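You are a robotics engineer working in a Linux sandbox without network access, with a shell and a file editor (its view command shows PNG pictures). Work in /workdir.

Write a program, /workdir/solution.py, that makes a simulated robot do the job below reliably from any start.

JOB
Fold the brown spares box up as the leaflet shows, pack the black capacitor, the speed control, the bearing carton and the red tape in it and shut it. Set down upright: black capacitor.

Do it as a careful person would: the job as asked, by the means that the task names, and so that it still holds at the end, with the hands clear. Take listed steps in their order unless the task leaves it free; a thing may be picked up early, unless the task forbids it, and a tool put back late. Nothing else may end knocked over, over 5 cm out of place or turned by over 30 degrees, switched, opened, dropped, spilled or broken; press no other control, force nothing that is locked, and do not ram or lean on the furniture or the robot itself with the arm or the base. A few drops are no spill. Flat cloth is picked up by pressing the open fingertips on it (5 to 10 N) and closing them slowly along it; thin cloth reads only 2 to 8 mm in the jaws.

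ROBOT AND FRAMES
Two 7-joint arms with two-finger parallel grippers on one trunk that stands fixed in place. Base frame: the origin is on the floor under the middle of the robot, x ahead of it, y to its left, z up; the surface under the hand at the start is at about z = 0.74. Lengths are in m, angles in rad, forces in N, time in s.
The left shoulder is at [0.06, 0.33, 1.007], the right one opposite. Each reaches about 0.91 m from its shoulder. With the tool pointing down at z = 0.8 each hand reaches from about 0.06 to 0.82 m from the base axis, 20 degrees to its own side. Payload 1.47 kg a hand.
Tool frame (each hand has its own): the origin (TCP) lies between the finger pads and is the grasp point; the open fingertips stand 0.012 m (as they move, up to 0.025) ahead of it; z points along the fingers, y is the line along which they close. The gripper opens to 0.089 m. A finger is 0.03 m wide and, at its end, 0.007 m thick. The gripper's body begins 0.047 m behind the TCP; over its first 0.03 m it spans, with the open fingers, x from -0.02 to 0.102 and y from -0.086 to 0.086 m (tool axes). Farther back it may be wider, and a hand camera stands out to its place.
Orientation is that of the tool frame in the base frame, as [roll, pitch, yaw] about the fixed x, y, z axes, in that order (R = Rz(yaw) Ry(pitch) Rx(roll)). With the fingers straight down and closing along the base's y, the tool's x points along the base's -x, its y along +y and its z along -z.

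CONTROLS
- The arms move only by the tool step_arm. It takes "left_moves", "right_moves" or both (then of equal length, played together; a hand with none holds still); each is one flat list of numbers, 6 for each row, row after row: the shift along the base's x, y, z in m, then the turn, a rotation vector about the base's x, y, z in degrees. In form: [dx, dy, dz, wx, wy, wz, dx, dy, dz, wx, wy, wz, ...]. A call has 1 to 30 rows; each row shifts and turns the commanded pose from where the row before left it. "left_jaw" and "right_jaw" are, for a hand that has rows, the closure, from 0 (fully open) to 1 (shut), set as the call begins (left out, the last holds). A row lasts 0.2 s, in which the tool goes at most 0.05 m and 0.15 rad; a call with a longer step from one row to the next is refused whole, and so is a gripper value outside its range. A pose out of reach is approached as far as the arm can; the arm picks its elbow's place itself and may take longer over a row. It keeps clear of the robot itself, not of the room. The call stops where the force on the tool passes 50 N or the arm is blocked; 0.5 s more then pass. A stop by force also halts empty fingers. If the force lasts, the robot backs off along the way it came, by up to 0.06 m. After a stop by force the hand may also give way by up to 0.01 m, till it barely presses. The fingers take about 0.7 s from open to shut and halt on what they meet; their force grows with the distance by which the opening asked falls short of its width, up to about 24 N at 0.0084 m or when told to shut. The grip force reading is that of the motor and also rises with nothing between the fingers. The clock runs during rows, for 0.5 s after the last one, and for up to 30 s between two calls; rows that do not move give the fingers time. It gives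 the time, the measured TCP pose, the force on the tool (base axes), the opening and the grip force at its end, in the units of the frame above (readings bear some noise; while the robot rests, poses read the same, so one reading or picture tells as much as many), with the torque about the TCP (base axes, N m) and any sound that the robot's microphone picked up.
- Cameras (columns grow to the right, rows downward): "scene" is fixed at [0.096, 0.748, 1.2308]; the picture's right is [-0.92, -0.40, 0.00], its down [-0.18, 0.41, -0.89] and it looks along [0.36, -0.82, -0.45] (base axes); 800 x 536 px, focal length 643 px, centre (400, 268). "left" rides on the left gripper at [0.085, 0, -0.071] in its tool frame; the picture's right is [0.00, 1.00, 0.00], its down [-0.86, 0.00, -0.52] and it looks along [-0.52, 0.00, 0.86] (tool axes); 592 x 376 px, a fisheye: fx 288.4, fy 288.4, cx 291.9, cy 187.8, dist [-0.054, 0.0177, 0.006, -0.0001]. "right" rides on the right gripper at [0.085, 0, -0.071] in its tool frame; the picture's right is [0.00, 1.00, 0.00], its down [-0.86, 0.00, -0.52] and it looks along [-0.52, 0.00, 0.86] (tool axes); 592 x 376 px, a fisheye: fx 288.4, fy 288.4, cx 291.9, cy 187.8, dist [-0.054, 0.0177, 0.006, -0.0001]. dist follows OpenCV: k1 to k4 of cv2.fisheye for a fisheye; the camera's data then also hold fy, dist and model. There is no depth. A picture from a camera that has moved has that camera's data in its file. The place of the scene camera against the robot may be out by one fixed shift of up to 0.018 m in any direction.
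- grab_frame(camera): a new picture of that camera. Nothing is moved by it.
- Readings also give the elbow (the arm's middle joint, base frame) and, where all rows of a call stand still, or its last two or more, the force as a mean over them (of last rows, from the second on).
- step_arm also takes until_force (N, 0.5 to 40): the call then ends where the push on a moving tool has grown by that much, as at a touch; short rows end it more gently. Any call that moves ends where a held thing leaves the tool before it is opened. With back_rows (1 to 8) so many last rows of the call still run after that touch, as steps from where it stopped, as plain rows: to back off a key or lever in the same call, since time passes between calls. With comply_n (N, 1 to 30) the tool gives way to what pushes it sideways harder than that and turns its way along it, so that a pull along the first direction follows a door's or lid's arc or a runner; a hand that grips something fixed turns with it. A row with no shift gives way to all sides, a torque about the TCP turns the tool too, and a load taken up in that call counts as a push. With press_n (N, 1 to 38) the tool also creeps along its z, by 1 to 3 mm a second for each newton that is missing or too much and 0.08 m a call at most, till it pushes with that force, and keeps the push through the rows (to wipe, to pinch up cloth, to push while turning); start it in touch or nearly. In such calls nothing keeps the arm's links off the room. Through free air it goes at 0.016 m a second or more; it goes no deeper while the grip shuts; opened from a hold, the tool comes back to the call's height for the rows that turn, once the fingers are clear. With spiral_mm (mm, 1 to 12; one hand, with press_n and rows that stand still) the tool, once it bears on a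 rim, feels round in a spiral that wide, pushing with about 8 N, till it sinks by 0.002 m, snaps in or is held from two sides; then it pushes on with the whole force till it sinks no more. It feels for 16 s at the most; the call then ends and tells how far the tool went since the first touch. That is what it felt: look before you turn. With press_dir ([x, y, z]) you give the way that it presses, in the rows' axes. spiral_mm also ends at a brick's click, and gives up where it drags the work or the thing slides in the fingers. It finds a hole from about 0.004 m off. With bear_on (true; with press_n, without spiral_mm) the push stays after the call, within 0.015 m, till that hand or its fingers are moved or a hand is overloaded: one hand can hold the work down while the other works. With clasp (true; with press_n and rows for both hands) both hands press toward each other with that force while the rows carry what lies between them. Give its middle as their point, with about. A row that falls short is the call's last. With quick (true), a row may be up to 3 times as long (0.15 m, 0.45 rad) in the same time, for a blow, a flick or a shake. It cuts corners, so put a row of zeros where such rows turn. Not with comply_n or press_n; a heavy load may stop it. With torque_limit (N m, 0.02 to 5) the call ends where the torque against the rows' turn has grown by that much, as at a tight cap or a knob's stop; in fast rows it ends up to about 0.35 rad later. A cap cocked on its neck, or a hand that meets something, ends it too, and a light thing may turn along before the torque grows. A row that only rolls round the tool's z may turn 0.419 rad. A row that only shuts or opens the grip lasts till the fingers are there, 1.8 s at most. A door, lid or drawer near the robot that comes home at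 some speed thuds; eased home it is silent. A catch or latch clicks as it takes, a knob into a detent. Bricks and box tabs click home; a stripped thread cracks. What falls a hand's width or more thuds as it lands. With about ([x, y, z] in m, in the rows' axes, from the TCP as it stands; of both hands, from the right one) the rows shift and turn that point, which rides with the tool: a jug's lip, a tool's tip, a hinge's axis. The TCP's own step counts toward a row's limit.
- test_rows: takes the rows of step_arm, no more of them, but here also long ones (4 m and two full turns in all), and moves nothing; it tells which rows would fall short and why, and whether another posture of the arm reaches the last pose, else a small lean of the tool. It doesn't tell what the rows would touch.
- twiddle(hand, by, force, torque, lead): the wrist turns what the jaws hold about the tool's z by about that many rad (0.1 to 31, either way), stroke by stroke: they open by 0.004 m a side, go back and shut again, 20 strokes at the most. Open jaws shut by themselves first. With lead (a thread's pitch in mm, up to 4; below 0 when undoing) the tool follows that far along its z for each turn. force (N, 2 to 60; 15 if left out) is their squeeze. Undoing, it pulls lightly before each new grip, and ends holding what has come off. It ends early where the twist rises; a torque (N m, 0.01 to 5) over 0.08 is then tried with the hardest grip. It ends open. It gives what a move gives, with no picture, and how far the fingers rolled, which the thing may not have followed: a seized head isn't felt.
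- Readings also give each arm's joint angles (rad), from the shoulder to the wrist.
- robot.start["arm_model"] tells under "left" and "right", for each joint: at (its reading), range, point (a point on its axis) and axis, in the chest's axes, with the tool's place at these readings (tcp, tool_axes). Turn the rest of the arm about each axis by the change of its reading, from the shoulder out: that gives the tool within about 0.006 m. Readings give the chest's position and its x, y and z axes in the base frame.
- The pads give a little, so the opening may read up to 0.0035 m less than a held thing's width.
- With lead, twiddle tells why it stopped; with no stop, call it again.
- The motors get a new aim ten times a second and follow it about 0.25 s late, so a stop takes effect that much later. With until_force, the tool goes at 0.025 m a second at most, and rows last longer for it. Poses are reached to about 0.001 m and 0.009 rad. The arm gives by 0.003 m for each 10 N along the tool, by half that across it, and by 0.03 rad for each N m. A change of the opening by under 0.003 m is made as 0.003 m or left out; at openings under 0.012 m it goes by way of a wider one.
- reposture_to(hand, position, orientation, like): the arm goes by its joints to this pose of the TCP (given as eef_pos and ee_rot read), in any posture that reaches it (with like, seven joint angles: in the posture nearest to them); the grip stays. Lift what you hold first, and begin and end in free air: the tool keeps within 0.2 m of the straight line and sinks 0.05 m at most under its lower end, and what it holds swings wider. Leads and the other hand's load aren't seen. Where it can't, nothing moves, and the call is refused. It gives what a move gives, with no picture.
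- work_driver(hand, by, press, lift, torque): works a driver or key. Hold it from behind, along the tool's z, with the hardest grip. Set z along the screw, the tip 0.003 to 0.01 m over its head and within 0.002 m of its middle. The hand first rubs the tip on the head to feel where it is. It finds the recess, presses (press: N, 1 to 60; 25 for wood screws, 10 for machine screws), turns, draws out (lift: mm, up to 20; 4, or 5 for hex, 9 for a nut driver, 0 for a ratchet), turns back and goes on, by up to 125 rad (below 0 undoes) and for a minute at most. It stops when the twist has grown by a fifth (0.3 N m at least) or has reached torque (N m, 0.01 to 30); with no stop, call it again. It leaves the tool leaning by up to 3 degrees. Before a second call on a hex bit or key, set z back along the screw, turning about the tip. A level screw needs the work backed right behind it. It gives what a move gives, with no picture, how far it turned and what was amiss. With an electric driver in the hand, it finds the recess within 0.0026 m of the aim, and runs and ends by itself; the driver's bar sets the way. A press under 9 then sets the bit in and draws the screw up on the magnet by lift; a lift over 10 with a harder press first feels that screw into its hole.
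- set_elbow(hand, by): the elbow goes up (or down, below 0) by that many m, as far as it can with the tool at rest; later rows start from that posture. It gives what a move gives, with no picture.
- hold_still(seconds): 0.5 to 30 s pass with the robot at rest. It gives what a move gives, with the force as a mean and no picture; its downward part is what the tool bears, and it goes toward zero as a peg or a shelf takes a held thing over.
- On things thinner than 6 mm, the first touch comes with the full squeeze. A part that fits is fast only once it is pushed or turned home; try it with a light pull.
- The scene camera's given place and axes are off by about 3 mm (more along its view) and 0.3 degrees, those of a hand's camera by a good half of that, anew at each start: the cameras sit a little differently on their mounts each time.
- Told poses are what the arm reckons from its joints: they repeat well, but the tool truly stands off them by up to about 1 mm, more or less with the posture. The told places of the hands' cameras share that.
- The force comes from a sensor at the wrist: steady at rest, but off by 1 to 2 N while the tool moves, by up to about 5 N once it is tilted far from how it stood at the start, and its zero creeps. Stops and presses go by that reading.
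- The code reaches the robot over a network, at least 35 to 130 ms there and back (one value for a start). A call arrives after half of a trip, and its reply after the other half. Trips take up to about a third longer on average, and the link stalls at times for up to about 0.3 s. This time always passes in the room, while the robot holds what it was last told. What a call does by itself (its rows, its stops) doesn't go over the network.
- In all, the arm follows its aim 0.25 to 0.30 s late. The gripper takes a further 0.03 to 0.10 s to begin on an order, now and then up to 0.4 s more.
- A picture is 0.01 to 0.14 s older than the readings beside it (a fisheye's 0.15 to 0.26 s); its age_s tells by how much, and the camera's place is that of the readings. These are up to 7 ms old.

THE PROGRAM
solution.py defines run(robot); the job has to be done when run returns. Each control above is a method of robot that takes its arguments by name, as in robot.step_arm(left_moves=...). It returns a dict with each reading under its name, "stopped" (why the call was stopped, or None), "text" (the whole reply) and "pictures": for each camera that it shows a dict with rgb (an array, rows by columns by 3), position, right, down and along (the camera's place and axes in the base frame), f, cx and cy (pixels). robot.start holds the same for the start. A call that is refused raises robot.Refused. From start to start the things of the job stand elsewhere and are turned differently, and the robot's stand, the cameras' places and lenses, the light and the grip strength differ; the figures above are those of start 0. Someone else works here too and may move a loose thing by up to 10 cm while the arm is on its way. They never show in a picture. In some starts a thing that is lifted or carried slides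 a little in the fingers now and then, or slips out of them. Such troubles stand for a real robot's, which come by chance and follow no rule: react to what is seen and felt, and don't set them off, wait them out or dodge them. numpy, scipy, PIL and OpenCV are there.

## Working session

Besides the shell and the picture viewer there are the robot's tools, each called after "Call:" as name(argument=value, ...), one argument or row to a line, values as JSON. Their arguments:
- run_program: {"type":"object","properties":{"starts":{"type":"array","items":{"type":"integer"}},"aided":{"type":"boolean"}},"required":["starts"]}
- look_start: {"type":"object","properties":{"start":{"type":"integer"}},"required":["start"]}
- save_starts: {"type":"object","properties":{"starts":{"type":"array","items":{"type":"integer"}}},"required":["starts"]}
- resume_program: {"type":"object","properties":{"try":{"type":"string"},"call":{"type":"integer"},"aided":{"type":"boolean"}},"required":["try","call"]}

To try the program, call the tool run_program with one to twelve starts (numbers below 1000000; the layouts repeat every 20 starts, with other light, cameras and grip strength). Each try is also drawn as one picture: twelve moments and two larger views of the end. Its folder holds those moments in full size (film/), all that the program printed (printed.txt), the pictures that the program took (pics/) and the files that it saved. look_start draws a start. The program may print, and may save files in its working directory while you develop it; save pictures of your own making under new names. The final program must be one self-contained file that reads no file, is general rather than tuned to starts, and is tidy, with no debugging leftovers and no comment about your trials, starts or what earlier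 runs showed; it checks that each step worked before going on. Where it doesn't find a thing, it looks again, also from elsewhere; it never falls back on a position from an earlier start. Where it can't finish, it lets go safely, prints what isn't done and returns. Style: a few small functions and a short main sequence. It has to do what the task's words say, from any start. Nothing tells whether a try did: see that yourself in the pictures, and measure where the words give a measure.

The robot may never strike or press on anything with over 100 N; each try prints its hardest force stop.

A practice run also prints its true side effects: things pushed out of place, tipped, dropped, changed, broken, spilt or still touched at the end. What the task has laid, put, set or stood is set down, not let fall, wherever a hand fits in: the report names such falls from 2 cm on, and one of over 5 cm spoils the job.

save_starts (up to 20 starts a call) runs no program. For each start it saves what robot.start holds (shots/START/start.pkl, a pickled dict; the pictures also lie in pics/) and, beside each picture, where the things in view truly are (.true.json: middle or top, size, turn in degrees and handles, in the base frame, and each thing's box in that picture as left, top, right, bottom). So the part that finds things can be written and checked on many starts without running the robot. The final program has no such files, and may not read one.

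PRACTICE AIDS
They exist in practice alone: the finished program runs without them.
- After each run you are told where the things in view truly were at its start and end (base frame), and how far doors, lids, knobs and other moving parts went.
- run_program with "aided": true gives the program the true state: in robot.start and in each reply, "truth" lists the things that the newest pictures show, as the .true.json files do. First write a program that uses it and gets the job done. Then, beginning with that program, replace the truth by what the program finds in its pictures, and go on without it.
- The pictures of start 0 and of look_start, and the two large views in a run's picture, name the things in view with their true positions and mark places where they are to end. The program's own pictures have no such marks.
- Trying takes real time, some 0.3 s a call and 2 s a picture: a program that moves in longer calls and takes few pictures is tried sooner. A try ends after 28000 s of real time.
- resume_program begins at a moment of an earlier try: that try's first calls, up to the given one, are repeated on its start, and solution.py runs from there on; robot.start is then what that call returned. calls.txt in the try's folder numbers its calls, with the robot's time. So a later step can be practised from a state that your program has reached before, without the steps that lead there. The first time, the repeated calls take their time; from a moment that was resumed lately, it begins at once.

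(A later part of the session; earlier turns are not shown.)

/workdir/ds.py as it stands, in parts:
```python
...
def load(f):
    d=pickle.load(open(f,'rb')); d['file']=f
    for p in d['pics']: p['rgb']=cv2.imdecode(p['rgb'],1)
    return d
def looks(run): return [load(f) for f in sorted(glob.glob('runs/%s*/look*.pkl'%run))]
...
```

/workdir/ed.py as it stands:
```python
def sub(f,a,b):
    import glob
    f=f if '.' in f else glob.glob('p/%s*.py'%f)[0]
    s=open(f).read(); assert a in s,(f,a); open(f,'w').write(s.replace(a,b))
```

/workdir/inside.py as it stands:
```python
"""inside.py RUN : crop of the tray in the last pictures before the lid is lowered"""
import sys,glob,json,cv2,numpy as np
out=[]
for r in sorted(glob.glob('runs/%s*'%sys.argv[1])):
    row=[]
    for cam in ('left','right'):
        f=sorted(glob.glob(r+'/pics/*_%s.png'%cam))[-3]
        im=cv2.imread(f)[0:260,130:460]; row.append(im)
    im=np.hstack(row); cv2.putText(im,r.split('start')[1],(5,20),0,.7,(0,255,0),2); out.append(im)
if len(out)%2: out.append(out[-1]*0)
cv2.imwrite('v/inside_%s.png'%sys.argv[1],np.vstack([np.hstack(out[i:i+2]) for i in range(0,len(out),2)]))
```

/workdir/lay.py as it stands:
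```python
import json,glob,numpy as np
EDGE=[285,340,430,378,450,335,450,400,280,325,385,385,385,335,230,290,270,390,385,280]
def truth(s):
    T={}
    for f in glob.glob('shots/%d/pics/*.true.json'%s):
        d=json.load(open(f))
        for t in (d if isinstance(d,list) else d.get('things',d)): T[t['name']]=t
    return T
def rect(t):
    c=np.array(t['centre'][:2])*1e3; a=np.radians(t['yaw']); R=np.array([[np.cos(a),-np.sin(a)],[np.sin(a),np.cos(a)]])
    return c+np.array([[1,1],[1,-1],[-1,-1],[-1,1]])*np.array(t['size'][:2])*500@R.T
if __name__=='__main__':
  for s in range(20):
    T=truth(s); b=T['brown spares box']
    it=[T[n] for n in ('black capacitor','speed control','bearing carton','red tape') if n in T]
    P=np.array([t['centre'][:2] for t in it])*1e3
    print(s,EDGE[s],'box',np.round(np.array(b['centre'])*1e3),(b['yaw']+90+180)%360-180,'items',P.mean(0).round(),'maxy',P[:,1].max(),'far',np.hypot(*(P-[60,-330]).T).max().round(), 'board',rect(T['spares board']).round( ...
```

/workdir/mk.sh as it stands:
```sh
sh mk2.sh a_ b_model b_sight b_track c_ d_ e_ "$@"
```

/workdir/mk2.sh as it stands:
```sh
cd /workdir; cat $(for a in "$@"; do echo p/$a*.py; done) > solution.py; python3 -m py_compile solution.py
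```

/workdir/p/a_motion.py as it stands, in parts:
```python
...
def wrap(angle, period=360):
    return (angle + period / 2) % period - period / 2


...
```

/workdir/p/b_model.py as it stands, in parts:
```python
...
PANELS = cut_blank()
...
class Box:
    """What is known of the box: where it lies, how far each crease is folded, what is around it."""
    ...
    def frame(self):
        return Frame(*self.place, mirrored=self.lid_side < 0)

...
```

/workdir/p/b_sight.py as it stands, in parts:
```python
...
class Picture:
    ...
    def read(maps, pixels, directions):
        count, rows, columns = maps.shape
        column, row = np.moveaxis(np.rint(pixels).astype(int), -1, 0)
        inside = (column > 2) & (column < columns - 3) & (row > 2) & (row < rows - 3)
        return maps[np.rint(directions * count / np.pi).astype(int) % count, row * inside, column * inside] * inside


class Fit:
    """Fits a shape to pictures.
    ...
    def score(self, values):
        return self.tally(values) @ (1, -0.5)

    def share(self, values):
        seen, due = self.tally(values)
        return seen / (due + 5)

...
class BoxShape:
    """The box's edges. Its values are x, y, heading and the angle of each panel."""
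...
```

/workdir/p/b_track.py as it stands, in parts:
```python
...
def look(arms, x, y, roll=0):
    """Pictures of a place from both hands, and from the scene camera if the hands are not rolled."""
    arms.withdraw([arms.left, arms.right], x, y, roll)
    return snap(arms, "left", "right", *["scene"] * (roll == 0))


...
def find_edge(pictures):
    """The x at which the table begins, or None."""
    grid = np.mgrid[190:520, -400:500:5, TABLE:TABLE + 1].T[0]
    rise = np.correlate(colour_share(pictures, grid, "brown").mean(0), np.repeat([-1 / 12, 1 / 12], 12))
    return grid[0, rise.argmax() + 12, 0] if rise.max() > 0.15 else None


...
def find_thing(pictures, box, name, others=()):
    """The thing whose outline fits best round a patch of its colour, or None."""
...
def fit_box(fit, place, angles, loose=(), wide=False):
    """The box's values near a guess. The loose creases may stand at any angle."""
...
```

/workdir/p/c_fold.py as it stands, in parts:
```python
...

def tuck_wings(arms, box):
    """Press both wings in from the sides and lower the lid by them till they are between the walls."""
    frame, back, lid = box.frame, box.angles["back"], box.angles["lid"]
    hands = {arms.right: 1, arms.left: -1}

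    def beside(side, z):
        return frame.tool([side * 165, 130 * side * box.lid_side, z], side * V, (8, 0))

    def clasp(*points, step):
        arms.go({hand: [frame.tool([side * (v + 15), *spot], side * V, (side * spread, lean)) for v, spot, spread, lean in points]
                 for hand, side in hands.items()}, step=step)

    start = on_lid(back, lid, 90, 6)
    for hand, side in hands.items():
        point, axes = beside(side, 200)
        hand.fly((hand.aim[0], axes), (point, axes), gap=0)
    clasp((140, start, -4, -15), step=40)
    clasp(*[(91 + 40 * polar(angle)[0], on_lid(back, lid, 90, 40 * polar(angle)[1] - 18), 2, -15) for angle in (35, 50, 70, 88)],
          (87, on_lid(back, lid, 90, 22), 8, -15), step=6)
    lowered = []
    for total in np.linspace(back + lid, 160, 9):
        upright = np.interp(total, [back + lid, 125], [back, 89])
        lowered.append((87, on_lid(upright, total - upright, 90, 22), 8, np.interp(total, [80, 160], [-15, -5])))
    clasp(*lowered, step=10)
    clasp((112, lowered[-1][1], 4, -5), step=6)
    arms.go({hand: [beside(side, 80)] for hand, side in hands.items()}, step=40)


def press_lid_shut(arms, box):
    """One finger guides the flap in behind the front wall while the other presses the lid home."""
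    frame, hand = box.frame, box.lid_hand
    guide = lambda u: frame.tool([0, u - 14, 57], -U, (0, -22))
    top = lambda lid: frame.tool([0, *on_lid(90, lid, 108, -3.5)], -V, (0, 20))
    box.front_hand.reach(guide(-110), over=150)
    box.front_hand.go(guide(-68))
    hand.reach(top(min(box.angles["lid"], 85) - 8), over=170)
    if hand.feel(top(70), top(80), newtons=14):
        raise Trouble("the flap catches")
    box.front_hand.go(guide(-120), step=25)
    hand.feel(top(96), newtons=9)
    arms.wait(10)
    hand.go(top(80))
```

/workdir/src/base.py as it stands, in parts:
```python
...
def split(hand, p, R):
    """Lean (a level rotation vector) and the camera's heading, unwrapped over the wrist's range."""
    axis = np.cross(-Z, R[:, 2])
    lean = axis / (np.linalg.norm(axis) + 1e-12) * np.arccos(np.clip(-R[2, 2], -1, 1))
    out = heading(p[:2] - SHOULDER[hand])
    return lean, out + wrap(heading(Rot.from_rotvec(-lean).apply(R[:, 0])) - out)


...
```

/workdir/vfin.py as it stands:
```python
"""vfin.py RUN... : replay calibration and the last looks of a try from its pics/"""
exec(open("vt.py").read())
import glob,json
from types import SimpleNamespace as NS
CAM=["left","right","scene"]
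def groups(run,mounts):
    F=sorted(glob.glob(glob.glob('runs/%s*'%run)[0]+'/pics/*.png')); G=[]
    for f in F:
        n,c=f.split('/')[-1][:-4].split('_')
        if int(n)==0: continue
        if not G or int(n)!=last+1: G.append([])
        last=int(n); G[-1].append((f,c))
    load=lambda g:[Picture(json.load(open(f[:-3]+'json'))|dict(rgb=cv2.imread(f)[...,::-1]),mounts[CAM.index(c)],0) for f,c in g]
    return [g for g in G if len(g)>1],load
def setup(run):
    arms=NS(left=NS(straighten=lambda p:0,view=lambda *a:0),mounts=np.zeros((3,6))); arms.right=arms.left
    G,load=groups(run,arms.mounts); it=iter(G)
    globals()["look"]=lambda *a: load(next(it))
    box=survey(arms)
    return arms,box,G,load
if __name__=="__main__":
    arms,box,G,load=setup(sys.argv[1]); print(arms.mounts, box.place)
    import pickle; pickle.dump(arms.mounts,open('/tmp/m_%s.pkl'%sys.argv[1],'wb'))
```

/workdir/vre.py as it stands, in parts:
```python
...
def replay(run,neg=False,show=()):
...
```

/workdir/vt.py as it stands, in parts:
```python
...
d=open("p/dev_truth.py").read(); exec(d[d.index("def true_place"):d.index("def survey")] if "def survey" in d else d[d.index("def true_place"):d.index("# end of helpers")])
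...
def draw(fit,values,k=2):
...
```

```bash
cd /workdir && cat > vf2.py <<'E'
exec(open("vfin.py").read().split("if __name__")[0])
import pickle
mounts=pickle.load(open('/tmp/m_068_start347.pkl','rb')); G,load=groups('068_start347',mounts)
st=[d for d in ds.looks('067_start15')][-1]['state']
ang=dict(st['angles']); print({k:round(v) for k,v in ang.items()})
ims=[]
for g in (G[-6:-5],G[-6:-4],G[-4:-3],G[-4:-2],G[-2:-1],G[-2:]):
    P=sum([load(x) for x in g],[]); fit=Fit(BoxShape(),P)
    for a in (ang|dict(back=90,lid=92),ang):
        v=fit_box(fit,np.array([493,150,104.]),a,("back","lid")); print(len(P),v[:3],v[7:9],"%.2f %.1f"%(fit.share(v),fit.score(v)),end=' | ')
        if not ims: ims=draw(fit,v)
    v=fit_box(fit,np.array([493,150,104.]),ang|dict(back=90,lid=92)); print(v[:3],v[7:9],"%.2f %.1f"%(fit.share(v),fit.score(v)))
cv2.imwrite('v/a.png',np.vstack([i[:,:1184] for i in ims[:2]])[...,::-1])
E
python3 vf2.py
```

```text
{'floor': 0, 'front': 90, 'top': 88, 'inner': 86, 'back': 84, 'lid': 70, 'flap': 93, 'near': 81, 'near wing': 72, 'near front ear': 94, 'near back ear': 93, 'far': 89, 'far wing': 86, 'far front ear': 95, 'far back ear': 92}
3 [493.3 149.7 103.2] [92.3 88.8] 0.87 163.0 | 3 [492.9 149.8 103.1] [109.8  71.5] 0.80 154.0 | [493.4 149.7 103.2] [92.4 87.6] 0.86 153.7
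5 [493.6 149.3 103.4] [92.7 87.8] 0.86 214.1 | 5 [492.9 149.5 103.4] [110.2  71.4] 0.82 226.8 | [493.7 149.3 103.4] [92.4 87.7] 0.86 211.1
3 [493.2 149.7 103.1] [92.6 88.4] 0.86 158.5 | 3 [492.8 149.5 103. ] [110.2  71.2] 0.80 157.6 | [493.3 149.6 103.2] [92.6 87.4] 0.86 151.7
5 [493.5 149.2 103.3] [92.8 87.8] 0.85 211.5 | 5 [492.8 149.6 103.4] [110.7  70.8] 0.82 227.7 | [493.5 149.2 103.4] [92.5 87.6] 0.86 210.5
3 [493.2 149.9 103.2] [92.5 88.6] 0.87 164.9 | 3 [492.8 149.8 103.1] [110.   71.2] 0.80 158.1 | [493.3 149.8 103.3] [92.7 87.3] 0.86 153.3
5 [493.4 149.7 103.4] [93.4 86.9] 0.85 209.0 | 5 [492.8 149.5 103.4] [110.3  71.4] 0.83 230.3 | [493.5 149.5 103.4] [92.7 87.5] 0.86 210.7
```

```bash
cd /workdir && python3 - <<'E'
from ed import sub
sub('b_track','''The loose creases may stand at any angle."""''','''The loose creases may stand at any angle; the sides stop the back wall."""''')
sub('b_track','range(0, 131, 3))','range(0, 91 if name == "back" else 131, 3))')
E
python3 vf2.py; cat > vlast.py <<'E'
exec(open("vre.py").read().split("if __name__")[0])
for run in sys.argv[1:]:
    L=ds.looks(run); ks=[k for k,d in enumerate(L) if d["tag"] in ("press_lid_shut","tuck_wings") and len(d["pics"])==3]
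    ds.sheet=lambda *a,**k:0
    print(run); replay(run,False,ks); replay(run,True,ks[:2])
E
(python3 vlast.py 067_start15 067_start3 062_start9 062_start10 057_start27 > /tmp/a.txt &  python3 vlast.py 056_start55 055_start4 062_start16 062_start19 059_start26 > /tmp/b.txt; wait); cat /tmp/a.txt /tmp/b.txt | sed 's/  */ /g'
```

```text
{'floor': 0, 'front': 90, 'top': 88, 'inner': 86, 'back': 84, 'lid': 70, 'flap': 93, 'near': 81, 'near wing': 72, 'near front ear': 94, 'near back ear': 93, 'far': 89, 'far wing': 86, 'far front ear': 95, 'far back ear': 92}
3 [493.2 149.6 103.2] [91.1 91. ] 0.88 177.2 | 3 [493.1 149.5 103.2] [91.2 90.9] 0.89 183.4 | [493.4 149.7 103.2] [92.4 87.6] 0.86 153.7
5 [493.4 149.2 103.4] [91.7 90. ] 0.87 233.1 | 5 [493.4 149.2 103.3] [91.9 89.7] 0.87 236.7 | [493.7 149.3 103.4] [92.4 87.7] 0.86 211.1
3 [493.1 149.5 103.1] [91.3 90.8] 0.88 175.8 | 3 [493.  149.3 103.1] [90.6 91.6] 0.89 187.3 | [493.3 149.6 103.2] [92.6 87.4] 0.86 151.7
5 [493.4 149.1 103.3] [91.7 90. ] 0.87 231.9 | 5 [493.3 149.1 103.3] [92.  89.6] 0.87 234.8 | [493.5 149.2 103.4] [92.5 87.6] 0.86 210.5
3 [493.1 149.8 103.2] [91.4 90.8] 0.88 179.5 | 3 [493.  149.7 103.1] [91.5 90.5] 0.88 183.2 | [493.3 149.8 103.3] [92.7 87.3] 0.86 153.3
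5 [493.2 149.4 103.4] [91.7 90.2] 0.87 234.3 | 5 [493.2 149.3 103.3] [92.1 89.8] 0.87 234.5 | [493.5 149.5 103.4] [92.7 87.5] 0.86 210.7
067_start15
40 ck_wings True 8.5s [ 0.5 -0.7 -0. ] 0.83 ba84/85 li70/68 nw72/87 fw86/87
41 lid_shut True 7.8s [ 1. -2.9 0.2] 0.82 ba88/90 li93/92
40 ck_wings False 14.3s [ 0.4 -1. -0.7] 0.77 ba44/44 li30/30 nw34/33 fw32/34
41 lid_shut False 14.5s [ 0.5 -0.8 0. ] 0.82 ba84/84 li70/70
067_start3
41 ck_wings True 8.2s [-1. 0.6 0.1] 0.75 ba84/84 li69/69 nw91/87 fw88/87
42 lid_shut True 7.0s [-1.6 1.3 -0.6] 0.68 ba89/90 li92/92
41 ck_wings False 15.0s [0.1 1.8 0.4] 0.70 ba47/46 li22/24 nw34/34 fw37/40
42 lid_shut False 13.4s [-1.2 0.6 0.3] 0.75 ba84/84 li69/69
062_start9
40 ck_wings True 7.8s [-0.9 -0.2 0.1] 0.75 ba85/86 li69/67 nw87/87 fw95/87
41 lid_shut True 7.2s [-0.9 1.3 0.1] 0.72 ba90/91 li92/92
43 lid_shut True 7.7s [-1.5 6.1 0. ] 0.67 ba84/91 li97/92
40 ck_wings False 19.0s [-0.3 0. -0.2] 0.74 ba42/42 li28/32 nw27/27 fw39/40
41 lid_shut False 14.7s [-1.4 0.1 0.3] 0.75 ba85/85 li69/69
062_start10
54 ck_wings True 11.1s [-1.1 -1.9 0.1] 0.75 ba87/84 li66/68 nw94/87 fw90/87
55 lid_shut True 7.2s [-2. 0.8 -0.1] 0.78 ba91/90 li91/92
54 ck_wings False 18.6s [0. 1. 0.9] 0.78 ba43/44 li27/28 nw41/36 fw36/42
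55 lid_shut False 13.6s [-1.2 -3.7 0.1] 0.76 ba89/87 li64/66
057_start27
44 ck_wings True 8.1s [-2. 0.2 -0.6] 0.78 ba85/86 li72/68 nw86/87 fw91/87
45 lid_shut True 6.4s [-0.9 -4. -0.7] 0.71 ba84/91 li97/92
44 ck_wings False 14.4s [ 0.2 -1.8 -2.3] 0.68 ba45/44 li27/28 nw36/42 fw39/35
45 lid_shut False 11.5s [-1.8 0.2 -0.6] 0.76 ba84/85 li72/72
056_start55
40 ck_wings True 9.1s [ 0.7 -1. -0.2] 0.79 ba86/85 li71/71 nw70/87 fw92/87
41 lid_shut True 8.2s [ 0.6 -1.6 -0.2] 0.76 ba90/90 li91/92
40 ck_wings False 17.3s [-0.2 -1.2 -0.3] 0.73 ba47/46 li25/26 nw31/33 fw35/36
41 lid_shut False 15.8s [ 0.7 -1.2 -0.2] 0.78 ba85/86 li71/71
055_start4
65 ck_wings True 8.8s [-2.5 1.4 -0.2] 0.81 ba86/84 li64/65 nw86/87 fw91/87
66 lid_shut True 6.0s [-1.4 -2.2 -0.3] 0.77 ba87/91 li95/92
65 ck_wings False 16.6s [ 0.4 -2.6 -3.3] 0.74 ba44/44 li27/27 nw35/32 fw35/35
66 lid_shut False 11.4s [-2.5 1.4 -0.2] 0.82 ba85/85 li64/64
062_start16
39 ck_wings True 9.8s [ 1. -2.3 -0. ] 0.80 ba88/84 li64/67 nw88/87 fw84/87
40 lid_shut True 7.2s [-0. 0. -0.1] 0.77 ba93/90 li89/92
39 ck_wings False 18.8s [ 0. 1.9 -0.3] 0.84 ba44/46 li26/25 nw39/38 fw36/40
40 lid_shut False 15.3s [ 1.2 -2.8 -0.1] 0.81 ba89/88 li63/64
062_start19
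39 ck_wings True 10.0s [0.5 1. 0.1] 0.81 ba84/85 li68/66 nw91/87 fw95/87
40 lid_shut True 6.6s [-0.2 2.2 0.2] 0.77 ba89/90 li92/92
39 ck_wings False 16.1s [0.2 1.7 1.2] 0.80 ba43/46 li28/25 nw38/38 fw35/40
40 lid_shut False 12.7s [0.5 0.9 0.1] 0.81 ba84/84 li68/68
059_start26
41 ck_wings True 7.2s [-1.4 3.1 -0.2] 0.84 ba83/85 li70/68 nw88/87 fw92/87
42 lid_shut True 6.3s [-1.5 2.2 -0.3] 0.77 ba90/91 li92/92
41 ck_wings False 16.1s [-0.2 1.4 0. ] 0.79 ba45/45 li25/26 nw39/37 fw40/42
42 lid_shut False 13.4s [-1.5 2.9 -0.1] 0.84 ba83/83 li70/70
```

```bash
cd /workdir && sh mk.sh && cp solution.py final_v2.py && python3 - <<'E'
import cv2,numpy as np
cv2.imwrite('/workdir/v/a347.png',np.hstack([cv2.imread('/workdir/runs/068_start347/pics/%s.png'%n)[:280] for n in ('521_left','522_right')]))
E
```

```text
(no output)
```

View /workdir/v/a347.png

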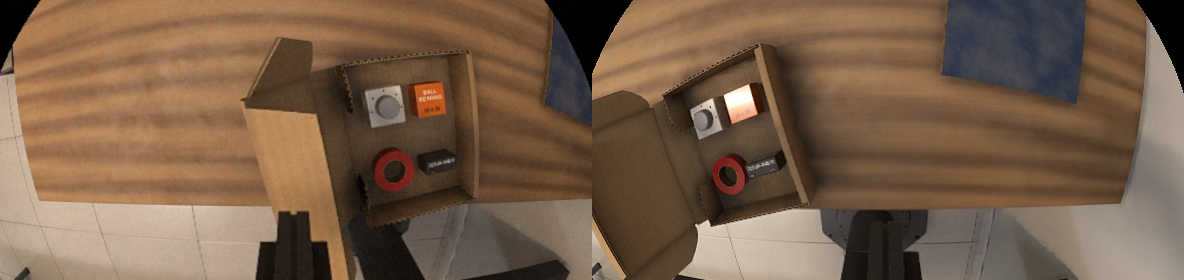

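Call:
run_program(
  starts=[701,824,945,1070,1191,1212],
)

```text
start 701: the program ran to its end; ended at 989 s after 486 calls; force stops 0; side effects: none; picture: runs/069_start701/film.png
truly, at the start (base frame, m): brown spares box middle [0.524, 0.255, 0.741], turned -167.0 degrees; black capacitor middle [0.584, -0.19, 0.768], turned -121.0 degrees; brown spares box inside top [0.525, 0.253, 0.743], turned -167.0 degrees; speed control middle [0.621, -0.319, 0.77], turned -132.0 degrees; bearing carton middle [0.67, -0.251, 0.764], turned -118.0 degrees; red tape middle [0.538, -0.26, 0.761], turned -126.0 degrees; brown spares box right back ear middle [0.431, 0.125, 0.741], turned to 0.0 degrees (shut 90.0, open 0.0); spares board middle [0.605, -0.256, 0.746], turned -126.0 degrees; brown spares box right lid wing middle [0.464, 0.026, 0.741], turned to 0.0 degrees (shut 90.0, open 0.0); brown spares box right side middle [0.407, 0.227, 0.741], turned to 0.0 degrees (shut 90.0, open 0.0); brown spares box lid flap middle [0.593, -0.04, 0.741], turned to 0.0 degrees (shut 90.0, open 0.0); brown spares box back wall middle [0.548, 0.152, 0.741], turned to -0.0 degrees (shut 90.0, open 0.0); brown spares box lid middle [0.571, 0.054, 0.741], turned to 0.0 degrees (shut 90.0, open 0.0); brown spares box right front ear middle [0.383, 0.332, 0.741], turned to -0.0 degrees (shut 90.0, open 0.0); brown spares box front wall middle [0.501, 0.358, 0.741], turned to -0.0 degrees (shut 90.0, open 0.0); brown spares box left back ear middle [0.666, 0.179, 0.741], turned to 0.0 degrees (shut 90.0, open 0.0)
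truly, at the end (base frame, m): brown spares box middle [0.461, 0.156, 0.741], turned -165.0 degrees; brown spares box inside top [0.462, 0.154, 0.743], turned -165.0 degrees; brown spares box wall top middle [0.441, 0.232, 0.79], turned to 85.4 degrees (shut 90.0, open 0.0); brown spares box front wall middle [0.44, 0.235, 0.766], turned to 89.4 degrees (shut 90.0, open 0.0); brown spares box inner wall middle [0.442, 0.228, 0.766], turned to 93.8 degrees (shut 90.0, open 0.0); brown spares box lid flap middle [0.443, 0.223, 0.763], turned to 94.3 degrees (shut 90.0, open 0.0); brown spares box back wall middle [0.483, 0.077, 0.766], turned to 90.5 degrees (shut 90.0, open 0.0); brown spares box lid middle [0.463, 0.152, 0.786], turned to 92.0 degrees (shut 90.0, open 0.0); brown spares box left lid wing middle [0.551, 0.178, 0.768], turned to 87.8 degrees (shut 90.0, open 0.0); brown spares box left side middle [0.555, 0.181, 0.766], turned to 89.5 degrees (shut 90.0, open 0.0); brown spares box right side middle [0.368, 0.131, 0.766], turned to 89.5 degrees (shut 90.0, open 0.0); spares board middle [0.605, -0.256, 0.746], turned -126.0 degrees; box leaflet middle [0.809, 0.141, 0.873], turned -92.0 degrees
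truly, parts that move: brown spares box right back ear turns from 90 (shut) to 0 (open) degrees: 0 at the start, -10 to 172 on the way, 90 at the end; brown spares box right lid wing turns from 90 (shut) to 0 (open) degrees: 0 at the start, 0 to 99.1 on the way, 87.8 at the end; brown spares box right side turns from 90 (shut) to 0 (open) degrees: 0 at the start, 0 to 139.4 on the way, 89.5 at the end; brown spares box lid flap turns from 90 (shut) to 0 (open) degrees: 0 at the start, -0.4 to 172 on the way, 94.3 at the end; brown spares box back wall turns from 90 (shut) to 0 (open) degrees: -0 at the start, -0.1 to 90.5 on the way, 90.5 at the end; brown spares box lid turns from 90 (shut) to 0 (open) degrees: 0 at the start, -1 to 92 on the way, 92 at the end; brown spares box right front ear turns from 90 (shut) to 0 (open) degrees: -0 at the start, -10.1 to 172 on the way, 89.6 at the end; brown spares box front wall turns from 90 (shut) to 0 (open) degrees: -0 at the start, -0 to 90.5 on the way, 89.4 at the end

start 824: the program ran to its end; ended at 1019 s after 502 calls; force stops 0; side effects: none; picture: runs/069_start824/film.png
truly, at the start (base frame, m): brown spares box middle [0.637, 0.304, 0.741], turned -10.0 degrees; black capacitor middle [0.605, -0.087, 0.768], turned -112.0 degrees; brown spares box inside top [0.638, 0.306, 0.743], turned -10.0 degrees; speed control middle [0.661, -0.209, 0.77], turned -123.0 degrees; bearing carton middle [0.699, -0.134, 0.764], turned -109.0 degrees; red tape middle [0.57, -0.163, 0.761], turned -117.0 degrees; brown spares box left front ear middle [0.5, 0.219, 0.741], turned to -0.0 degrees (shut 90.0, open 0.0); brown spares box left side middle [0.518, 0.325, 0.741], turned to 0.0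 degrees (shut 90.0, open 0.0); brown spares box inner wall middle [0.61, 0.147, 0.741], turned to -0.0 degrees (shut 90.0, open 0.0); brown spares box wall top middle [0.614, 0.173, 0.741], turned to -0.0 degrees (shut 90.0, open 0.0); brown spares box front wall middle [0.619, 0.2, 0.741], turned to -0.0 degrees (shut 90.0, open 0.0); spares board middle [0.635, -0.149, 0.746], turned -117.0 degrees; brown spares box left back ear middle [0.537, 0.429, 0.741], turned to 0.0 degrees (shut 90.0, open 0.0); brown spares box right front ear middle [0.737, 0.178, 0.741], turned to -0.0 degrees (shut 90.0, open 0.0); brown spares box back wall middle [0.656, 0.408, 0.741], turned to -0.0 degrees (shut 90.0, open 0.0); brown spares box right side middle [0.756, 0.283, 0.741], turned to 0.0 degrees (shut 90.0, open 0.0)
truly, at the end (base frame, m): brown spares box middle [0.543, 0.16, 0.741], turned 16.0 degrees; brown spares box inside top [0.543, 0.162, 0.743], turned 16.0 degrees; brown spares box wall top middle [0.565, 0.084, 0.79], turned to 85.5 degrees (shut 90.0, open 0.0); brown spares box back wall middle [0.521, 0.238, 0.766], turned to 90.6 degrees (shut 90.0, open 0.0); brown spares box lid middle [0.542, 0.164, 0.786], turned to 92.0 degrees (shut 90.0, open 0.0); brown spares box front wall middle [0.566, 0.081, 0.766], turned to 89.4 degrees (shut 90.0, open 0.0); brown spares box inner wall middle [0.564, 0.088, 0.766], turned to 93.6 degrees (shut 90.0, open 0.0); brown spares box lid flap middle [0.562, 0.093, 0.763], turned to 94.7 degrees (shut 90.0, open 0.0); brown spares box right lid wing middle [0.632, 0.188, 0.768], turned to 87.8 degrees (shut 90.0, open 0.0); brown spares box right side middle [0.636, 0.186, 0.766], turned to 89.6 degrees (shut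 90.0, open 0.0); brown spares box right front ear middle [0.63, 0.103, 0.766], turned to 89.6 degrees (shut 90.0, open 0.0); spares board middle [0.635, -0.149, 0.746], turned -117.0 degrees; brown spares box left side middle [0.45, 0.133, 0.766], turned to 89.7 degrees (shut 90.0, open 0.0); box leaflet middle [0.959, -0.025, 0.873], turned -70.0 degrees
truly, parts that move: brown spares box left front ear turns from 90 (shut) to 0 (open) degrees: -0 at the start, -11.5 to 172 on the way, 89.6 at the end; brown spares box left side turns from 90 (shut) to 0 (open) degrees: 0 at the start, 0 to 140 on the way, 89.7 at the end; brown spares box inner wall turns from 90 (shut) to 0 (open) degrees: -0 at the start, -0 to 108 on the way, 93.6 at the end; brown spares box wall top turns from 90 (shut) to 0 (open) degrees: -0 at the start, -0 to 98.4 on the way, 85.5 at the end; brown spares box front wall turns from 90 (shut) to 0 (open) degrees: -0 at the start, -0 to 90.8 on the way, 89.4 at the end; brown spares box left back ear turns from 90 (shut) to 0 (open) degrees: 0 at the start, -11.5 to 172 on the way, 94.4 at the end; brown spares box right front ear turns from 90 (shut) to 0 (open) degrees: -0 at the start, -12.5 to 172 on the way, 89.6 at the end; brown spares box back wall turns from 90 (shut) to 0 (open) degrees: -0 at the start, -0 to 90.6 on the way, 90.6 at the end

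start 945: the program ran to its end; ended at 45 s after 23 calls; force stops 0; side effects: none; picture: runs/069_start945/film.png
truly, at the start (base frame, m): brown spares box middle [0.473, 0.209, 0.741], turned 164.0 degrees; black capacitor middle [0.57, -0.35, 0.768], turned -30.0 degrees; brown spares box inside top [0.473, 0.207, 0.743], turned 164.0 degrees; speed control middle [0.699, -0.313, 0.77], turned -41.0 degrees; bearing carton middle [0.631, -0.264, 0.764], turned -27.0 degrees; red tape middle [0.64, -0.396, 0.761], turned -35.0 degrees; brown spares box back wall middle [0.444, 0.107, 0.741], turned to -0.0 degrees (shut 90.0, open 0.0); brown spares box lid middle [0.416, 0.011, 0.741], turned to -0.0 degrees (shut 90.0, open 0.0); brown spares box left back ear middle [0.56, 0.075, 0.741], turned to 0.0 degrees (shut 90.0, open 0.0); brown spares box left lid wing middle [0.522, -0.023, 0.741], turned to 0.0 degrees (shut 90.0, open 0.0); brown spares box right back ear middle [0.328, 0.141, 0.741], turned to 0.0 degrees (shut 90.0, open 0.0); brown spares box right lid wing middle [0.309, 0.038, 0.741], turned to 0.0 degrees (shut 90.0, open 0.0); brown spares box left side middle [0.589, 0.176, 0.741], turned to 0.0 degrees (shut 90.0, open 0.0); brown spares box lid flap middle [0.39, -0.081, 0.741], turned to 0.0 degrees (shut 90.0, open 0.0); brown spares box right side middle [0.357, 0.242, 0.741], turned to -0.0 degrees (shut 90.0, open 0.0); brown spares box front wall middle [0.503, 0.311, 0.741], turned to -0.0 degrees (shut 90.0, open 0.0)
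truly, at the end (base frame, m): brown spares box middle [0.473, 0.209, 0.741], turned 164.0 degrees; black capacitor middle [0.57, -0.35, 0.768], turned -30.0 degrees; brown spares box inside top [0.473, 0.207, 0.743], turned 164.0 degrees; speed control middle [0.699, -0.313, 0.77], turned -41.0 degrees; bearing carton middle [0.631, -0.264, 0.764], turned -27.0 degrees; red tape middle [0.64, -0.396, 0.761], turned -35.0 degrees; brown spares box lid middle [0.416, 0.011, 0.741], turned to -0.0 degrees (shut 90.0, open 0.0); brown spares box inner wall middle [0.518, 0.363, 0.741], turned to -0.0 degrees (shut 90.0, open 0.0); brown spares box back wall middle [0.444, 0.107, 0.741], turned to -0.0 degrees (shut 90.0, open 0.0); brown spares box wall top middle [0.51, 0.337, 0.741], turned to -0.0 degrees (shut 90.0, open 0.0); brown spares box left lid wing middle [0.522, -0.023, 0.741], turned to 0.0 degrees (shut 90.0, open 0.0); brown spares box front wall middle [0.503, 0.311, 0.741], turned to -0.0 degrees (shut 90.0, open 0.0); brown spares box right front ear middle [0.387, 0.346, 0.741], turned to -0.0 degrees (shut 90.0, open 0.0); brown spares box left back ear middle [0.56, 0.075, 0.741], turned to 0.0 degrees (shut 90.0, open 0.0); brown spares box lid flap middle [0.39, -0.081, 0.741], turned to 0.0 degrees (shut 90.0, open 0.0); brown spares box right lid wing middle [0.309, 0.038, 0.741], turned to 0.0 degrees (shut 90.0, open 0.0)
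truly, parts that move: brown spares box back wall turns from 90 (shut) to 0 (open) degrees: -0 at the start, -0 to -0 on the way, -0 at the end; brown spares box lid turns from 90 (shut) to 0 (open) degrees: -0 at the start, -0 to -0 on the way, -0 at the end; brown spares box left back ear turns from 90 (shut) to 0 (open) degrees: 0 at the start, 0 to 0 on the way, 0 at the end; brown spares box left lid wing turns from 90 (shut) to 0 (open) degrees: 0 at the start, 0 to 0 on the way, 0 at the end; brown spares box right back ear turns from 90 (shut) to 0 (open) degrees: 0 at the start, 0 to 0 on the way, 0 at the end; brown spares box right lid wing turns from 90 (shut) to 0 (open) degrees: 0 at the start, 0 to 0 on the way, 0 at the end; brown spares box left side turns from 90 (shut) to 0 (open) degrees: 0 at the start, 0 to 0 on the way, 0 at the end; brown spares box lid flap turns from 90 (shut) to 0 (open) degrees: 0 at the start, 0 to 0 on the way, 0 at the end
Stopped: the blank, the board or the table's edge is not to be found. The box is not folded or packed or shut.

start 1070: the program ran to its end; ended at 1039 s after 516 calls; force stops 0; side effects: none; picture: runs/069_start1070/film.png
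truly, at the start (base frame, m): brown spares box middle [0.601, 0.348, 0.741], turned -175.0 degrees; black capacitor middle [0.508, -0.204, 0.768], turned -46.0 degrees; brown spares box inside top [0.601, 0.346, 0.743], turned -175.0 degrees; speed control middle [0.642, -0.204, 0.77], turned -57.0 degrees; bearing carton middle [0.59, -0.139, 0.764], turned -43.0 degrees; red tape middle [0.562, -0.268, 0.761], turned -51.0 degrees; spares board middle [0.577, -0.203, 0.746], turned -51.0 degrees; brown spares box right back ear middle [0.49, 0.232, 0.741], turned to 0.0 degrees (shut 90.0, open 0.0); brown spares box right side middle [0.481, 0.336, 0.741], turned to 0.0 degrees (shut 90.0, open 0.0); brown spares box right lid wing middle [0.51, 0.129, 0.741], turned to 0.0 degrees (shut 90.0, open 0.0); brown spares box lid flap middle [0.628, 0.046, 0.741], turned to 0.0 degrees (shut 90.0, open 0.0); brown spares box right front ear middle [0.471, 0.443, 0.741], turned to -0.0 degrees (shut 90.0, open 0.0); brown spares box back wall middle [0.61, 0.242, 0.741], turned to -0.0 degrees (shut 90.0, open 0.0); brown spares box lid middle [0.62, 0.142, 0.741], turned to 0.0 degrees (shut 90.0, open 0.0); brown spares box front wall middle [0.591, 0.453, 0.741], turned to -0.0 degrees (shut 90.0, open 0.0); brown spares box wall top middle [0.589, 0.48, 0.741], turned to -0.0 degrees (shut 90.0, open 0.0)
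truly, at the end (base frame, m): brown spares box middle [0.491, 0.154, 0.741], turned -168.0 degrees; brown spares box inside top [0.491, 0.152, 0.743], turned -168.0 degrees; brown spares box wall top middle [0.474, 0.231, 0.79], turned to 87.5 degrees (shut 90.0, open 0.0); brown spares box front wall middle [0.473, 0.234, 0.766], turned to 89.4 degrees (shut 90.0, open 0.0); brown spares box inner wall middle [0.475, 0.227, 0.766], turned to 91.6 degrees (shut 90.0, open 0.0); brown spares box lid flap middle [0.476, 0.222, 0.763], turned to 94.3 degrees (shut 90.0, open 0.0); brown spares box back wall middle [0.508, 0.074, 0.766], turned to 90.6 degrees (shut 90.0, open 0.0); brown spares box lid middle [0.492, 0.149, 0.786], turned to 91.9 degrees (shut 90.0, open 0.0); brown spares box left lid wing middle [0.582, 0.171, 0.768], turned to 87.8 degrees (shut 90.0, open 0.0); brown spares box left side middle [0.585, 0.174, 0.766], turned to 89.7 degrees (shut 90.0, open 0.0); brown spares box right lid wing middle [0.401, 0.132, 0.768], turned to 87.8 degrees (shut 90.0, open 0.0); brown spares box right side middle [0.396, 0.133, 0.766], turned to 89.6 degrees (shut 90.0, open 0.0); spares board middle [0.577, -0.203, 0.746], turned -51.0 degrees; box leaflet middle [0.865, 0.119, 0.873], turned -101.0 degrees
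truly, parts that move: brown spares box right back ear turns from 90 (shut) to 0 (open) degrees: 0 at the start, -10.2 to 172 on the way, 92.6 at the end; brown spares box right side turns from 90 (shut) to 0 (open) degrees: 0 at the start, 0 to 139.4 on the way, 89.6 at the end; brown spares box right lid wing turns from 90 (shut) to 0 (open) degrees: 0 at the start, -0.1 to 96.9 on the way, 87.8 at the end; brown spares box lid flap turns from 90 (shut) to 0 (open) degrees: 0 at the start, -0.2 to 172 on the way, 94.3 at the end; brown spares box right front ear turns from 90 (shut) to 0 (open) degrees: -0 at the start, -10.2 to 172 on the way, 89.6 at the end; brown spares box back wall turns from 90 (shut) to 0 (open) degrees: -0 at the start, -0.5 to 90.6 on the way, 90.6 at the end; brown spares box lid turns from 90 (shut) to 0 (open) degrees: 0 at the start, -1.6 to 91.9 on the way, 91.9 at the end; brown spares box front wall turns from 90 (shut) to 0 (open) degrees: -0 at the start, -0 to 90.5 on the way, 89.4 at the end

start 1191: the program ran to its end; ended at 1093 s after 537 calls; force stops 0; side effects: none; picture: runs/069_start1191/film.png
truly, at the start (base frame, m): brown spares box middle [0.555, 0.195, 0.741], turned -171.0 degrees; black capacitor middle [0.724, -0.333, 0.768], turned 83.0 degrees; brown spares box inside top [0.555, 0.194, 0.743], turned -171.0 degrees; speed control middle [0.639, -0.229, 0.77], turned 72.0 degrees; bearing carton middle [0.621, -0.311, 0.764], turned 86.0 degrees; red tape middle [0.739, -0.251, 0.761], turned 78.0 degrees; brown spares box right back ear middle [0.453, 0.072, 0.741], turned to 0.0 degrees (shut 90.0, open 0.0); brown spares box right side middle [0.436, 0.176, 0.741],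 turned to 0.0 degrees (shut 90.0, open 0.0); brown spares box back wall middle [0.572, 0.091, 0.741], turned to -0.0 degrees (shut 90.0, open 0.0); brown spares box right lid wing middle [0.48, -0.029, 0.741], turned to 0.0 degrees (shut 90.0, open 0.0); brown spares box lid middle [0.588, -0.008, 0.741], turned to 0.0 degrees (shut 90.0, open 0.0); brown spares box right front ear middle [0.418, 0.282, 0.741], turned to -0.0 degrees (shut 90.0, open 0.0); brown spares box front wall middle [0.538, 0.3, 0.741], turned to -0.0 degrees (shut 90.0, open 0.0); brown spares box left back ear middle [0.691, 0.111, 0.741], turned to 0.0 degrees (shut 90.0, open 0.0); brown spares box lid flap middle [0.604, -0.103, 0.741], turned to 0.0 degrees (shut 90.0, open 0.0); brown spares box wall top middle [0.533, 0.327, 0.741], turned to -0.0 degrees (shut 90.0, open 0.0)
truly, at the end (base frame, m): brown spares box middle [0.492, 0.156, 0.741], turned -167.0 degrees; brown spares box inside top [0.492, 0.154, 0.743], turned -167.0 degrees; brown spares box wall top middle [0.475, 0.232, 0.79], turned to 84.1 degrees (shut 90.0, open 0.0); brown spares box front wall middle [0.474, 0.235, 0.766], turned to 89.4 degrees (shut 90.0, open 0.0); brown spares box inner wall middle [0.475, 0.229, 0.767], turned to 95.0 degrees (shut 90.0, open 0.0); brown spares box lid flap middle [0.477, 0.223, 0.763], turned to 94.5 degrees (shut 90.0, open 0.0); brown spares box back wall middle [0.51, 0.076, 0.766], turned to 90.6 degrees (shut 90.0, open 0.0); brown spares box lid middle [0.493, 0.151, 0.786], turned to 92.0 degrees (shut 90.0, open 0.0); brown spares box left back ear middle [0.577, 0.097, 0.766], turned to 94.9 degrees (shut 90.0, open 0.0); brown spares box left lid wing middle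 [0.583, 0.174, 0.768], turned to 87.8 degrees (shut 90.0, open 0.0); brown spares box left side middle [0.586, 0.177, 0.766], turned to 89.7 degrees (shut 90.0, open 0.0); brown spares box right lid wing middle [0.402, 0.133, 0.768], turned to 87.8 degrees (shut 90.0, open 0.0); brown spares box right side middle [0.398, 0.134, 0.766], turned to 89.5 degrees (shut 90.0, open 0.0); spares board middle [0.679, -0.28, 0.746], turned 78.0 degrees; box leaflet middle [0.867, 0.057, 0.873], turned -87.0 degrees
truly, parts that move: brown spares box right back ear turns from 90 (shut) to 0 (open) degrees: 0 at the start, -5.6 to 172 on the way, 91.9 at the end; brown spares box right side turns from 90 (shut) to 0 (open) degrees: 0 at the start, 0 to 137.2 on the way, 89.5 at the end; brown spares box back wall turns from 90 (shut) to 0 (open) degrees: -0 at the start, -0.2 to 90.6 on the way, 90.6 at the end; brown spares box right lid wing turns from 90 (shut) to 0 (open) degrees: 0 at the start, 0 to 96 on the way, 87.8 at the end; brown spares box lid turns from 90 (shut) to 0 (open) degrees: 0 at the start, -1.2 to 92 on the way, 92 at the end; brown spares box right front ear turns from 90 (shut) to 0 (open) degrees: -0 at the start, -5.6 to 172 on the way, 89.6 at the end; brown spares box front wall turns from 90 (shut) to 0 (open) degrees: -0 at the start, -0 to 90.5 on the way, 89.4 at the end; brown spares box left back ear turns from 90 (shut) to 0 (open) degrees: 0 at the start, -11.7 to 172 on the way, 94.9 at the end
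pack: the speed control is no longer where it was
pack: stopped in row 10 (right hand): the held thing left the tool; the commanded pose is now the measured one

start 1212: the program ran to its end; ended at 991 s after 494 calls; force stops 0; side effects: none; picture: runs/069_start1212/film.png
truly, at the start (base frame, m): brown spares box middle [0.526, 0.193, 0.741], turned -163.0 degrees; black capacitor middle [0.437, -0.291, 0.768], turned -8.0 degrees; brown spares box inside top [0.527, 0.191, 0.743], turned -163.0 degrees; speed control middle [0.542, -0.207, 0.77], turned -19.0 degrees; bearing carton middle [0.46, -0.189, 0.764], turned -5.0 degrees; red tape middle [0.52, -0.307, 0.761], turned -13.0 degrees; brown spares box right back ear middle [0.442, 0.057, 0.741], turned to 0.0 degrees (shut 90.0, open 0.0); brown spares box right side middle [0.411, 0.157, 0.741], turned to 0.0 degrees (shut 90.0, open 0.0); brown spares box back wall middle [0.558, 0.092, 0.741], turned to -0.0 degrees (shut 90.0, open 0.0); spares board middle [0.49, -0.247, 0.746], turned -13.0 degrees; brown spares box right lid wing middle [0.483, -0.04, 0.741], turned to 0.0 degrees (shut 90.0, open 0.0); brown spares box lid middle [0.587, -0.004, 0.741], turned to 0.0 degrees (shut 90.0, open 0.0); brown spares box right front ear middle [0.379, 0.26, 0.741], turned to -0.0 degrees (shut 90.0, open 0.0); brown spares box front wall middle [0.495, 0.294, 0.741], turned to -0.0 degrees (shut 90.0, open 0.0); brown spares box left back ear middle [0.672, 0.128, 0.741], turned to 0.0 degrees (shut 90.0, open 0.0); brown spares box wall top middle [0.487, 0.32, 0.741], turned to -0.0 degrees (shut 90.0, open 0.0)
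truly, at the end (base frame, m): brown spares box middle [0.491, 0.155, 0.741], turned -165.0 degrees; brown spares box inside top [0.492, 0.153, 0.743], turned -165.0 degrees; brown spares box wall top middle [0.472, 0.231, 0.79], turned to 85.5 degrees (shut 90.0, open 0.0); brown spares box front wall middle [0.471, 0.234, 0.766], turned to 89.4 degrees (shut 90.0, open 0.0); brown spares box inner wall middle [0.473, 0.227, 0.766], turned to 93.6 degrees (shut 90.0, open 0.0); brown spares box lid flap middle [0.474, 0.222, 0.763], turned to 94.6 degrees (shut 90.0, open 0.0); brown spares box back wall middle [0.512, 0.076, 0.766], turned to 90.5 degrees (shut 90.0, open 0.0); brown spares box lid middle [0.492, 0.151, 0.786], turned to 92.0 degrees (shut 90.0, open 0.0); brown spares box left back ear middle [0.578, 0.097, 0.766], turned to 90.0 degrees (shut 90.0, open 0.0); brown spares box left lid wing middle [0.582, 0.176, 0.768], turned to 87.8 degrees (shut 90.0, open 0.0); brown spares box left side middle [0.585, 0.179, 0.766], turned to 89.5 degrees (shut 90.0, open 0.0); brown spares box right lid wing middle [0.402, 0.13, 0.768], turned to 87.8 degrees (shut 90.0, open 0.0); brown spares box right side middle [0.398, 0.131, 0.766], turned to 89.5 degrees (shut 90.0, open 0.0); spares board middle [0.49, -0.247, 0.746], turned -13.0 degrees; box leaflet middle [0.837, 0.01, 0.873], turned -102.0 degrees
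truly, parts that move: brown spares box right back ear turns from 90 (shut) to 0 (open) degrees: 0 at the start, -8.3 to 172 on the way, 90 at the end; brown spares box right side turns from 90 (shut) to 0 (open) degrees: 0 at the start, 0 to 138.6 on the way, 89.5 at the end; brown spares box back wall turns from 90 (shut) to 0 (open) degrees: -0 at the start, -0.2 to 90.5 on the way, 90.5 at the end; brown spares box right lid wing turns from 90 (shut) to 0 (open) degrees: 0 at the start, 0 to 97.3 on the way, 87.8 at the end; brown spares box lid turns from 90 (shut) to 0 (open) degrees: 0 at the start, -1 to 92 on the way, 92 at the end; brown spares box right front ear turns from 90 (shut) to 0 (open) degrees: -0 at the start, -8.4 to 172 on the way, 89.6 at the end; brown spares box front wall turns from 90 (shut) to 0 (open) degrees: -0 at the start, -0 to 90.5 on the way, 89.4 at the end; brown spares box left back ear turns from 90 (shut) to 0 (open) degrees: 0 at the start, -10.3 to 172 on the way, 90 at the end
```

```bash
cd /workdir; cat > vsur.py <<'E'
"""vsur.py RUN.. : replay the survey"""
exec(open("vfin.py").read().split("if __name__")[0])
for run in sys.argv[1:]:
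    G,load=groups(run,np.zeros((3,6))); P=[]
    for g in [g for g in G if len(g)==3][:int(os.environ.get("N",1))]:
        P+=load(g)[:2]; fit=Fit(BoxShape(),P)
        V_=[fit_box(fit,(500,230,yaw),dict.fromkeys(PANELS,0),wide=True) for yaw in (-90,90)]; v=max(V_,key=fit.score)
        box=Box(NS(left=0,right=1),v[:3],find_edge(P)); b=box.edge and find_thing(P,box,"board")
        print(run,v[:3],*["%.2f"%fit.share(x) for x in V_],box.edge,b and (b.frame.origin[:2],round(b.frame.yaw)),*["%.2f"%m for m in MERIT])
E
D=1 N=3 python3 vsur.py 069_start945; ls runs/069_start945/pics | grep png | tr '\n' ' '; python3 - <<'E'
import cv2,numpy as np,glob
F=sorted(glob.glob('/workdir/runs/069_start945/pics/*t.png'))[2:4]
cv2.imwrite('/workdir/v/a945.png',np.hstack([cv2.imread(f) for f in F]))
E
```

```text
    board (170, 200, 12) [ 659.  -330.8   54.4   -1. ] 0.71 0.42
069_start945 [ 473.3  207.7 -106. ] 0.86 0.56 335.0 None 1.18 0.00
    board (170, 200, 12) [ 659.3 -331.2   54.5   -1.1] 0.69 0.43
069_start945 [ 473.3  207.3 -106. ] 0.85 0.54 335.0 None 1.25 0.00
    board (170, 200, 12) [ 659.7 -330.4   54.9   -0.7] 0.70 0.43
069_start945 [ 473.4  207.3 -106. ] 0.86 0.55 334.0 None 1.25 0.00
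000_left.png 000_right.png 000_scene.png 011_left.png 012_right.png 013_scene.png 018_left.png 019_right.png 020_scene.png 025_left.png 026_right.png 027_scene.png 
```

View /workdir/v/a945.png

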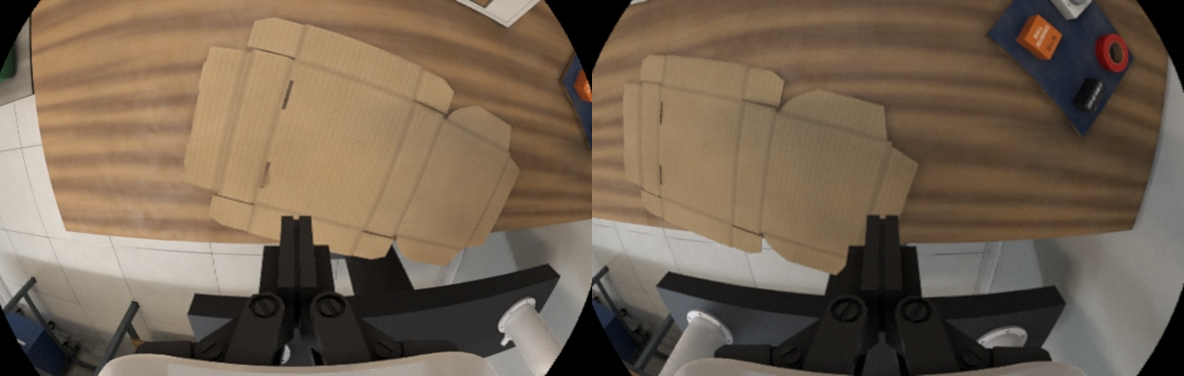

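```bash
cd /workdir && python3 - <<'E'
from ed import sub
sub('b_track','''    pictures = []
    for x, y in ((500, 110), (560, 250), (470, 250)):''','''    pictures = look(arms, 560, -60)[1:2]
    for x, y in ((500, 110), (560, 250), (500, -110), (470, 250)):''')
sub('b_track','likely = 0.2 * (feet[peak] > 0) +','likely = 0.2 * (feet[peak] > 0 or name == "board") +')
E
cat > vsur2.py <<'E'
exec(open("vfin.py").read().split("if __name__")[0])
import lay
for run in sys.argv[1:]:
    G,load=groups(run,np.zeros((3,6))); d=glob.glob('runs/%s'%run)[0]; used={f for g in G for f,c in g}
    single=[f for f in sorted(glob.glob(d+'/pics/*right.png')) if f not in used and int(f.split('/')[-1][:3])>100]
    g=[g for g in G if len(g)==3][0]
    P=load([(f,'right') for f in single[:1]])+load(g)[:2]
    box=Box(NS(left=0,right=1),np.array([500,200,-90.]),find_edge(P)); b=find_thing(P,box,"board")
    n=int(run.split('start')[1])%20; t=lay.truth(n).get('spares board')
    print(run,box.edge-lay.EDGE[n],b and t and (b.frame.origin[:2]-np.array(t['centre'][:2])*1e3).round(),b and t and round(wrap(b.frame.yaw-t['yaw'],180)),*["%.2f"%m for m in MERIT],end='; ')
E
R=$(cd runs; ls -d 05[5-7]* 059* 062* 06[7-9]*); (python3 vsur2.py $(echo "$R" | sed -n '1~2p') > /tmp/a.txt 2>&1 & python3 vsur2.py $(echo "$R" | sed -n '2~2p') > /tmp/b.txt 2>&1; wait); cat /tmp/a.txt /tmp/b.txt | sed 's/0.._start//g; s/  */ /g'
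```

```text
14 7.0 [ 1. -3.] 0 1.85 0.00; 38 -1.0 [-2. 1.] -1 1.74 0.00; 37 -3.0 [2. 1.] 0 1.81 0.00; 58 -1.0 [-3. 0.] 0 1.60 0.00; 27 -16.0 [-0. -1.] 0 1.78 0.00; 78 1.0 [ 1. -0.] -1 1.82 0.00; 25 -3.0 [-1. -2.] 0 1.80 0.00; 31 0.0 [-0. -1.] 0 1.75 0.00; 13 0.0 [ 0. -4.] -1 1.73 0.00; 17 -5.0 [-2. -0.] -1 1.84 0.00; 8 4.0 None None 1.64 0.00; 15 -2.0 [ 2. -3.] 0 1.83 0.00; 100 1.0 [-1. 1.] 1 1.71 0.00; 347 -17.0 [-2. -2.] 0 1.84 0.00; 566 -15.0 [ 3. -3.] 0 1.75 0.00; 1070 -2.0 [-3. -1.] 0 1.87 0.00; 1212 0.0 [1. 0.] 0 1.77 0.00; 824 -17.0 [-2. -3.] 0 1.79 0.00; 35 -5.0 [ 1. -1.] 0 1.72 0.00; 4 -17.0 [-2. -0.] 0 1.80 0.00; 55 -4.0 [ 3. -1.] 0 1.80 0.00; 22 5.0 [1. 1.] 0 1.85 0.00; 30 1.0 [2. 3.] 0 1.85 0.00; 21 -4.0 [-0. 0.] 0 1.85 0.00; 26 -16.0 [-1. 0.] 0 1.77 0.00; 10 -1.0 [-1. 1.] 0 1.86 0.00; 16 15.0 [-1. -1.] -1 1.77 0.00; 19 11.0 [-0. -1.] -1 1.77 0.00; 9 8.0 [-1. -2.] 0 1.76 0.00; 3 6.0 None None 1.81 0.00; 222 5.0 [ 2. -2.] 0 1.80 0.00; 458 0.0 [0. 0.] 0 1.80 0.00; 674 1.0 [-1. -1.] 0 1.79 0.00; 1191 1.0 [1. 1.] 0 1.70 0.00; 701 -7.0 [-0. 0.] 1 1.81 0.00; 945 0.0 [23. -2.] 89 1.38 0.00; 
```

```bash
cd /workdir && sh mk.sh && cp solution.py final_v3.py && sh mk.sh dev_truth && python3 inside.py 069
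```

```text
(no output)
```

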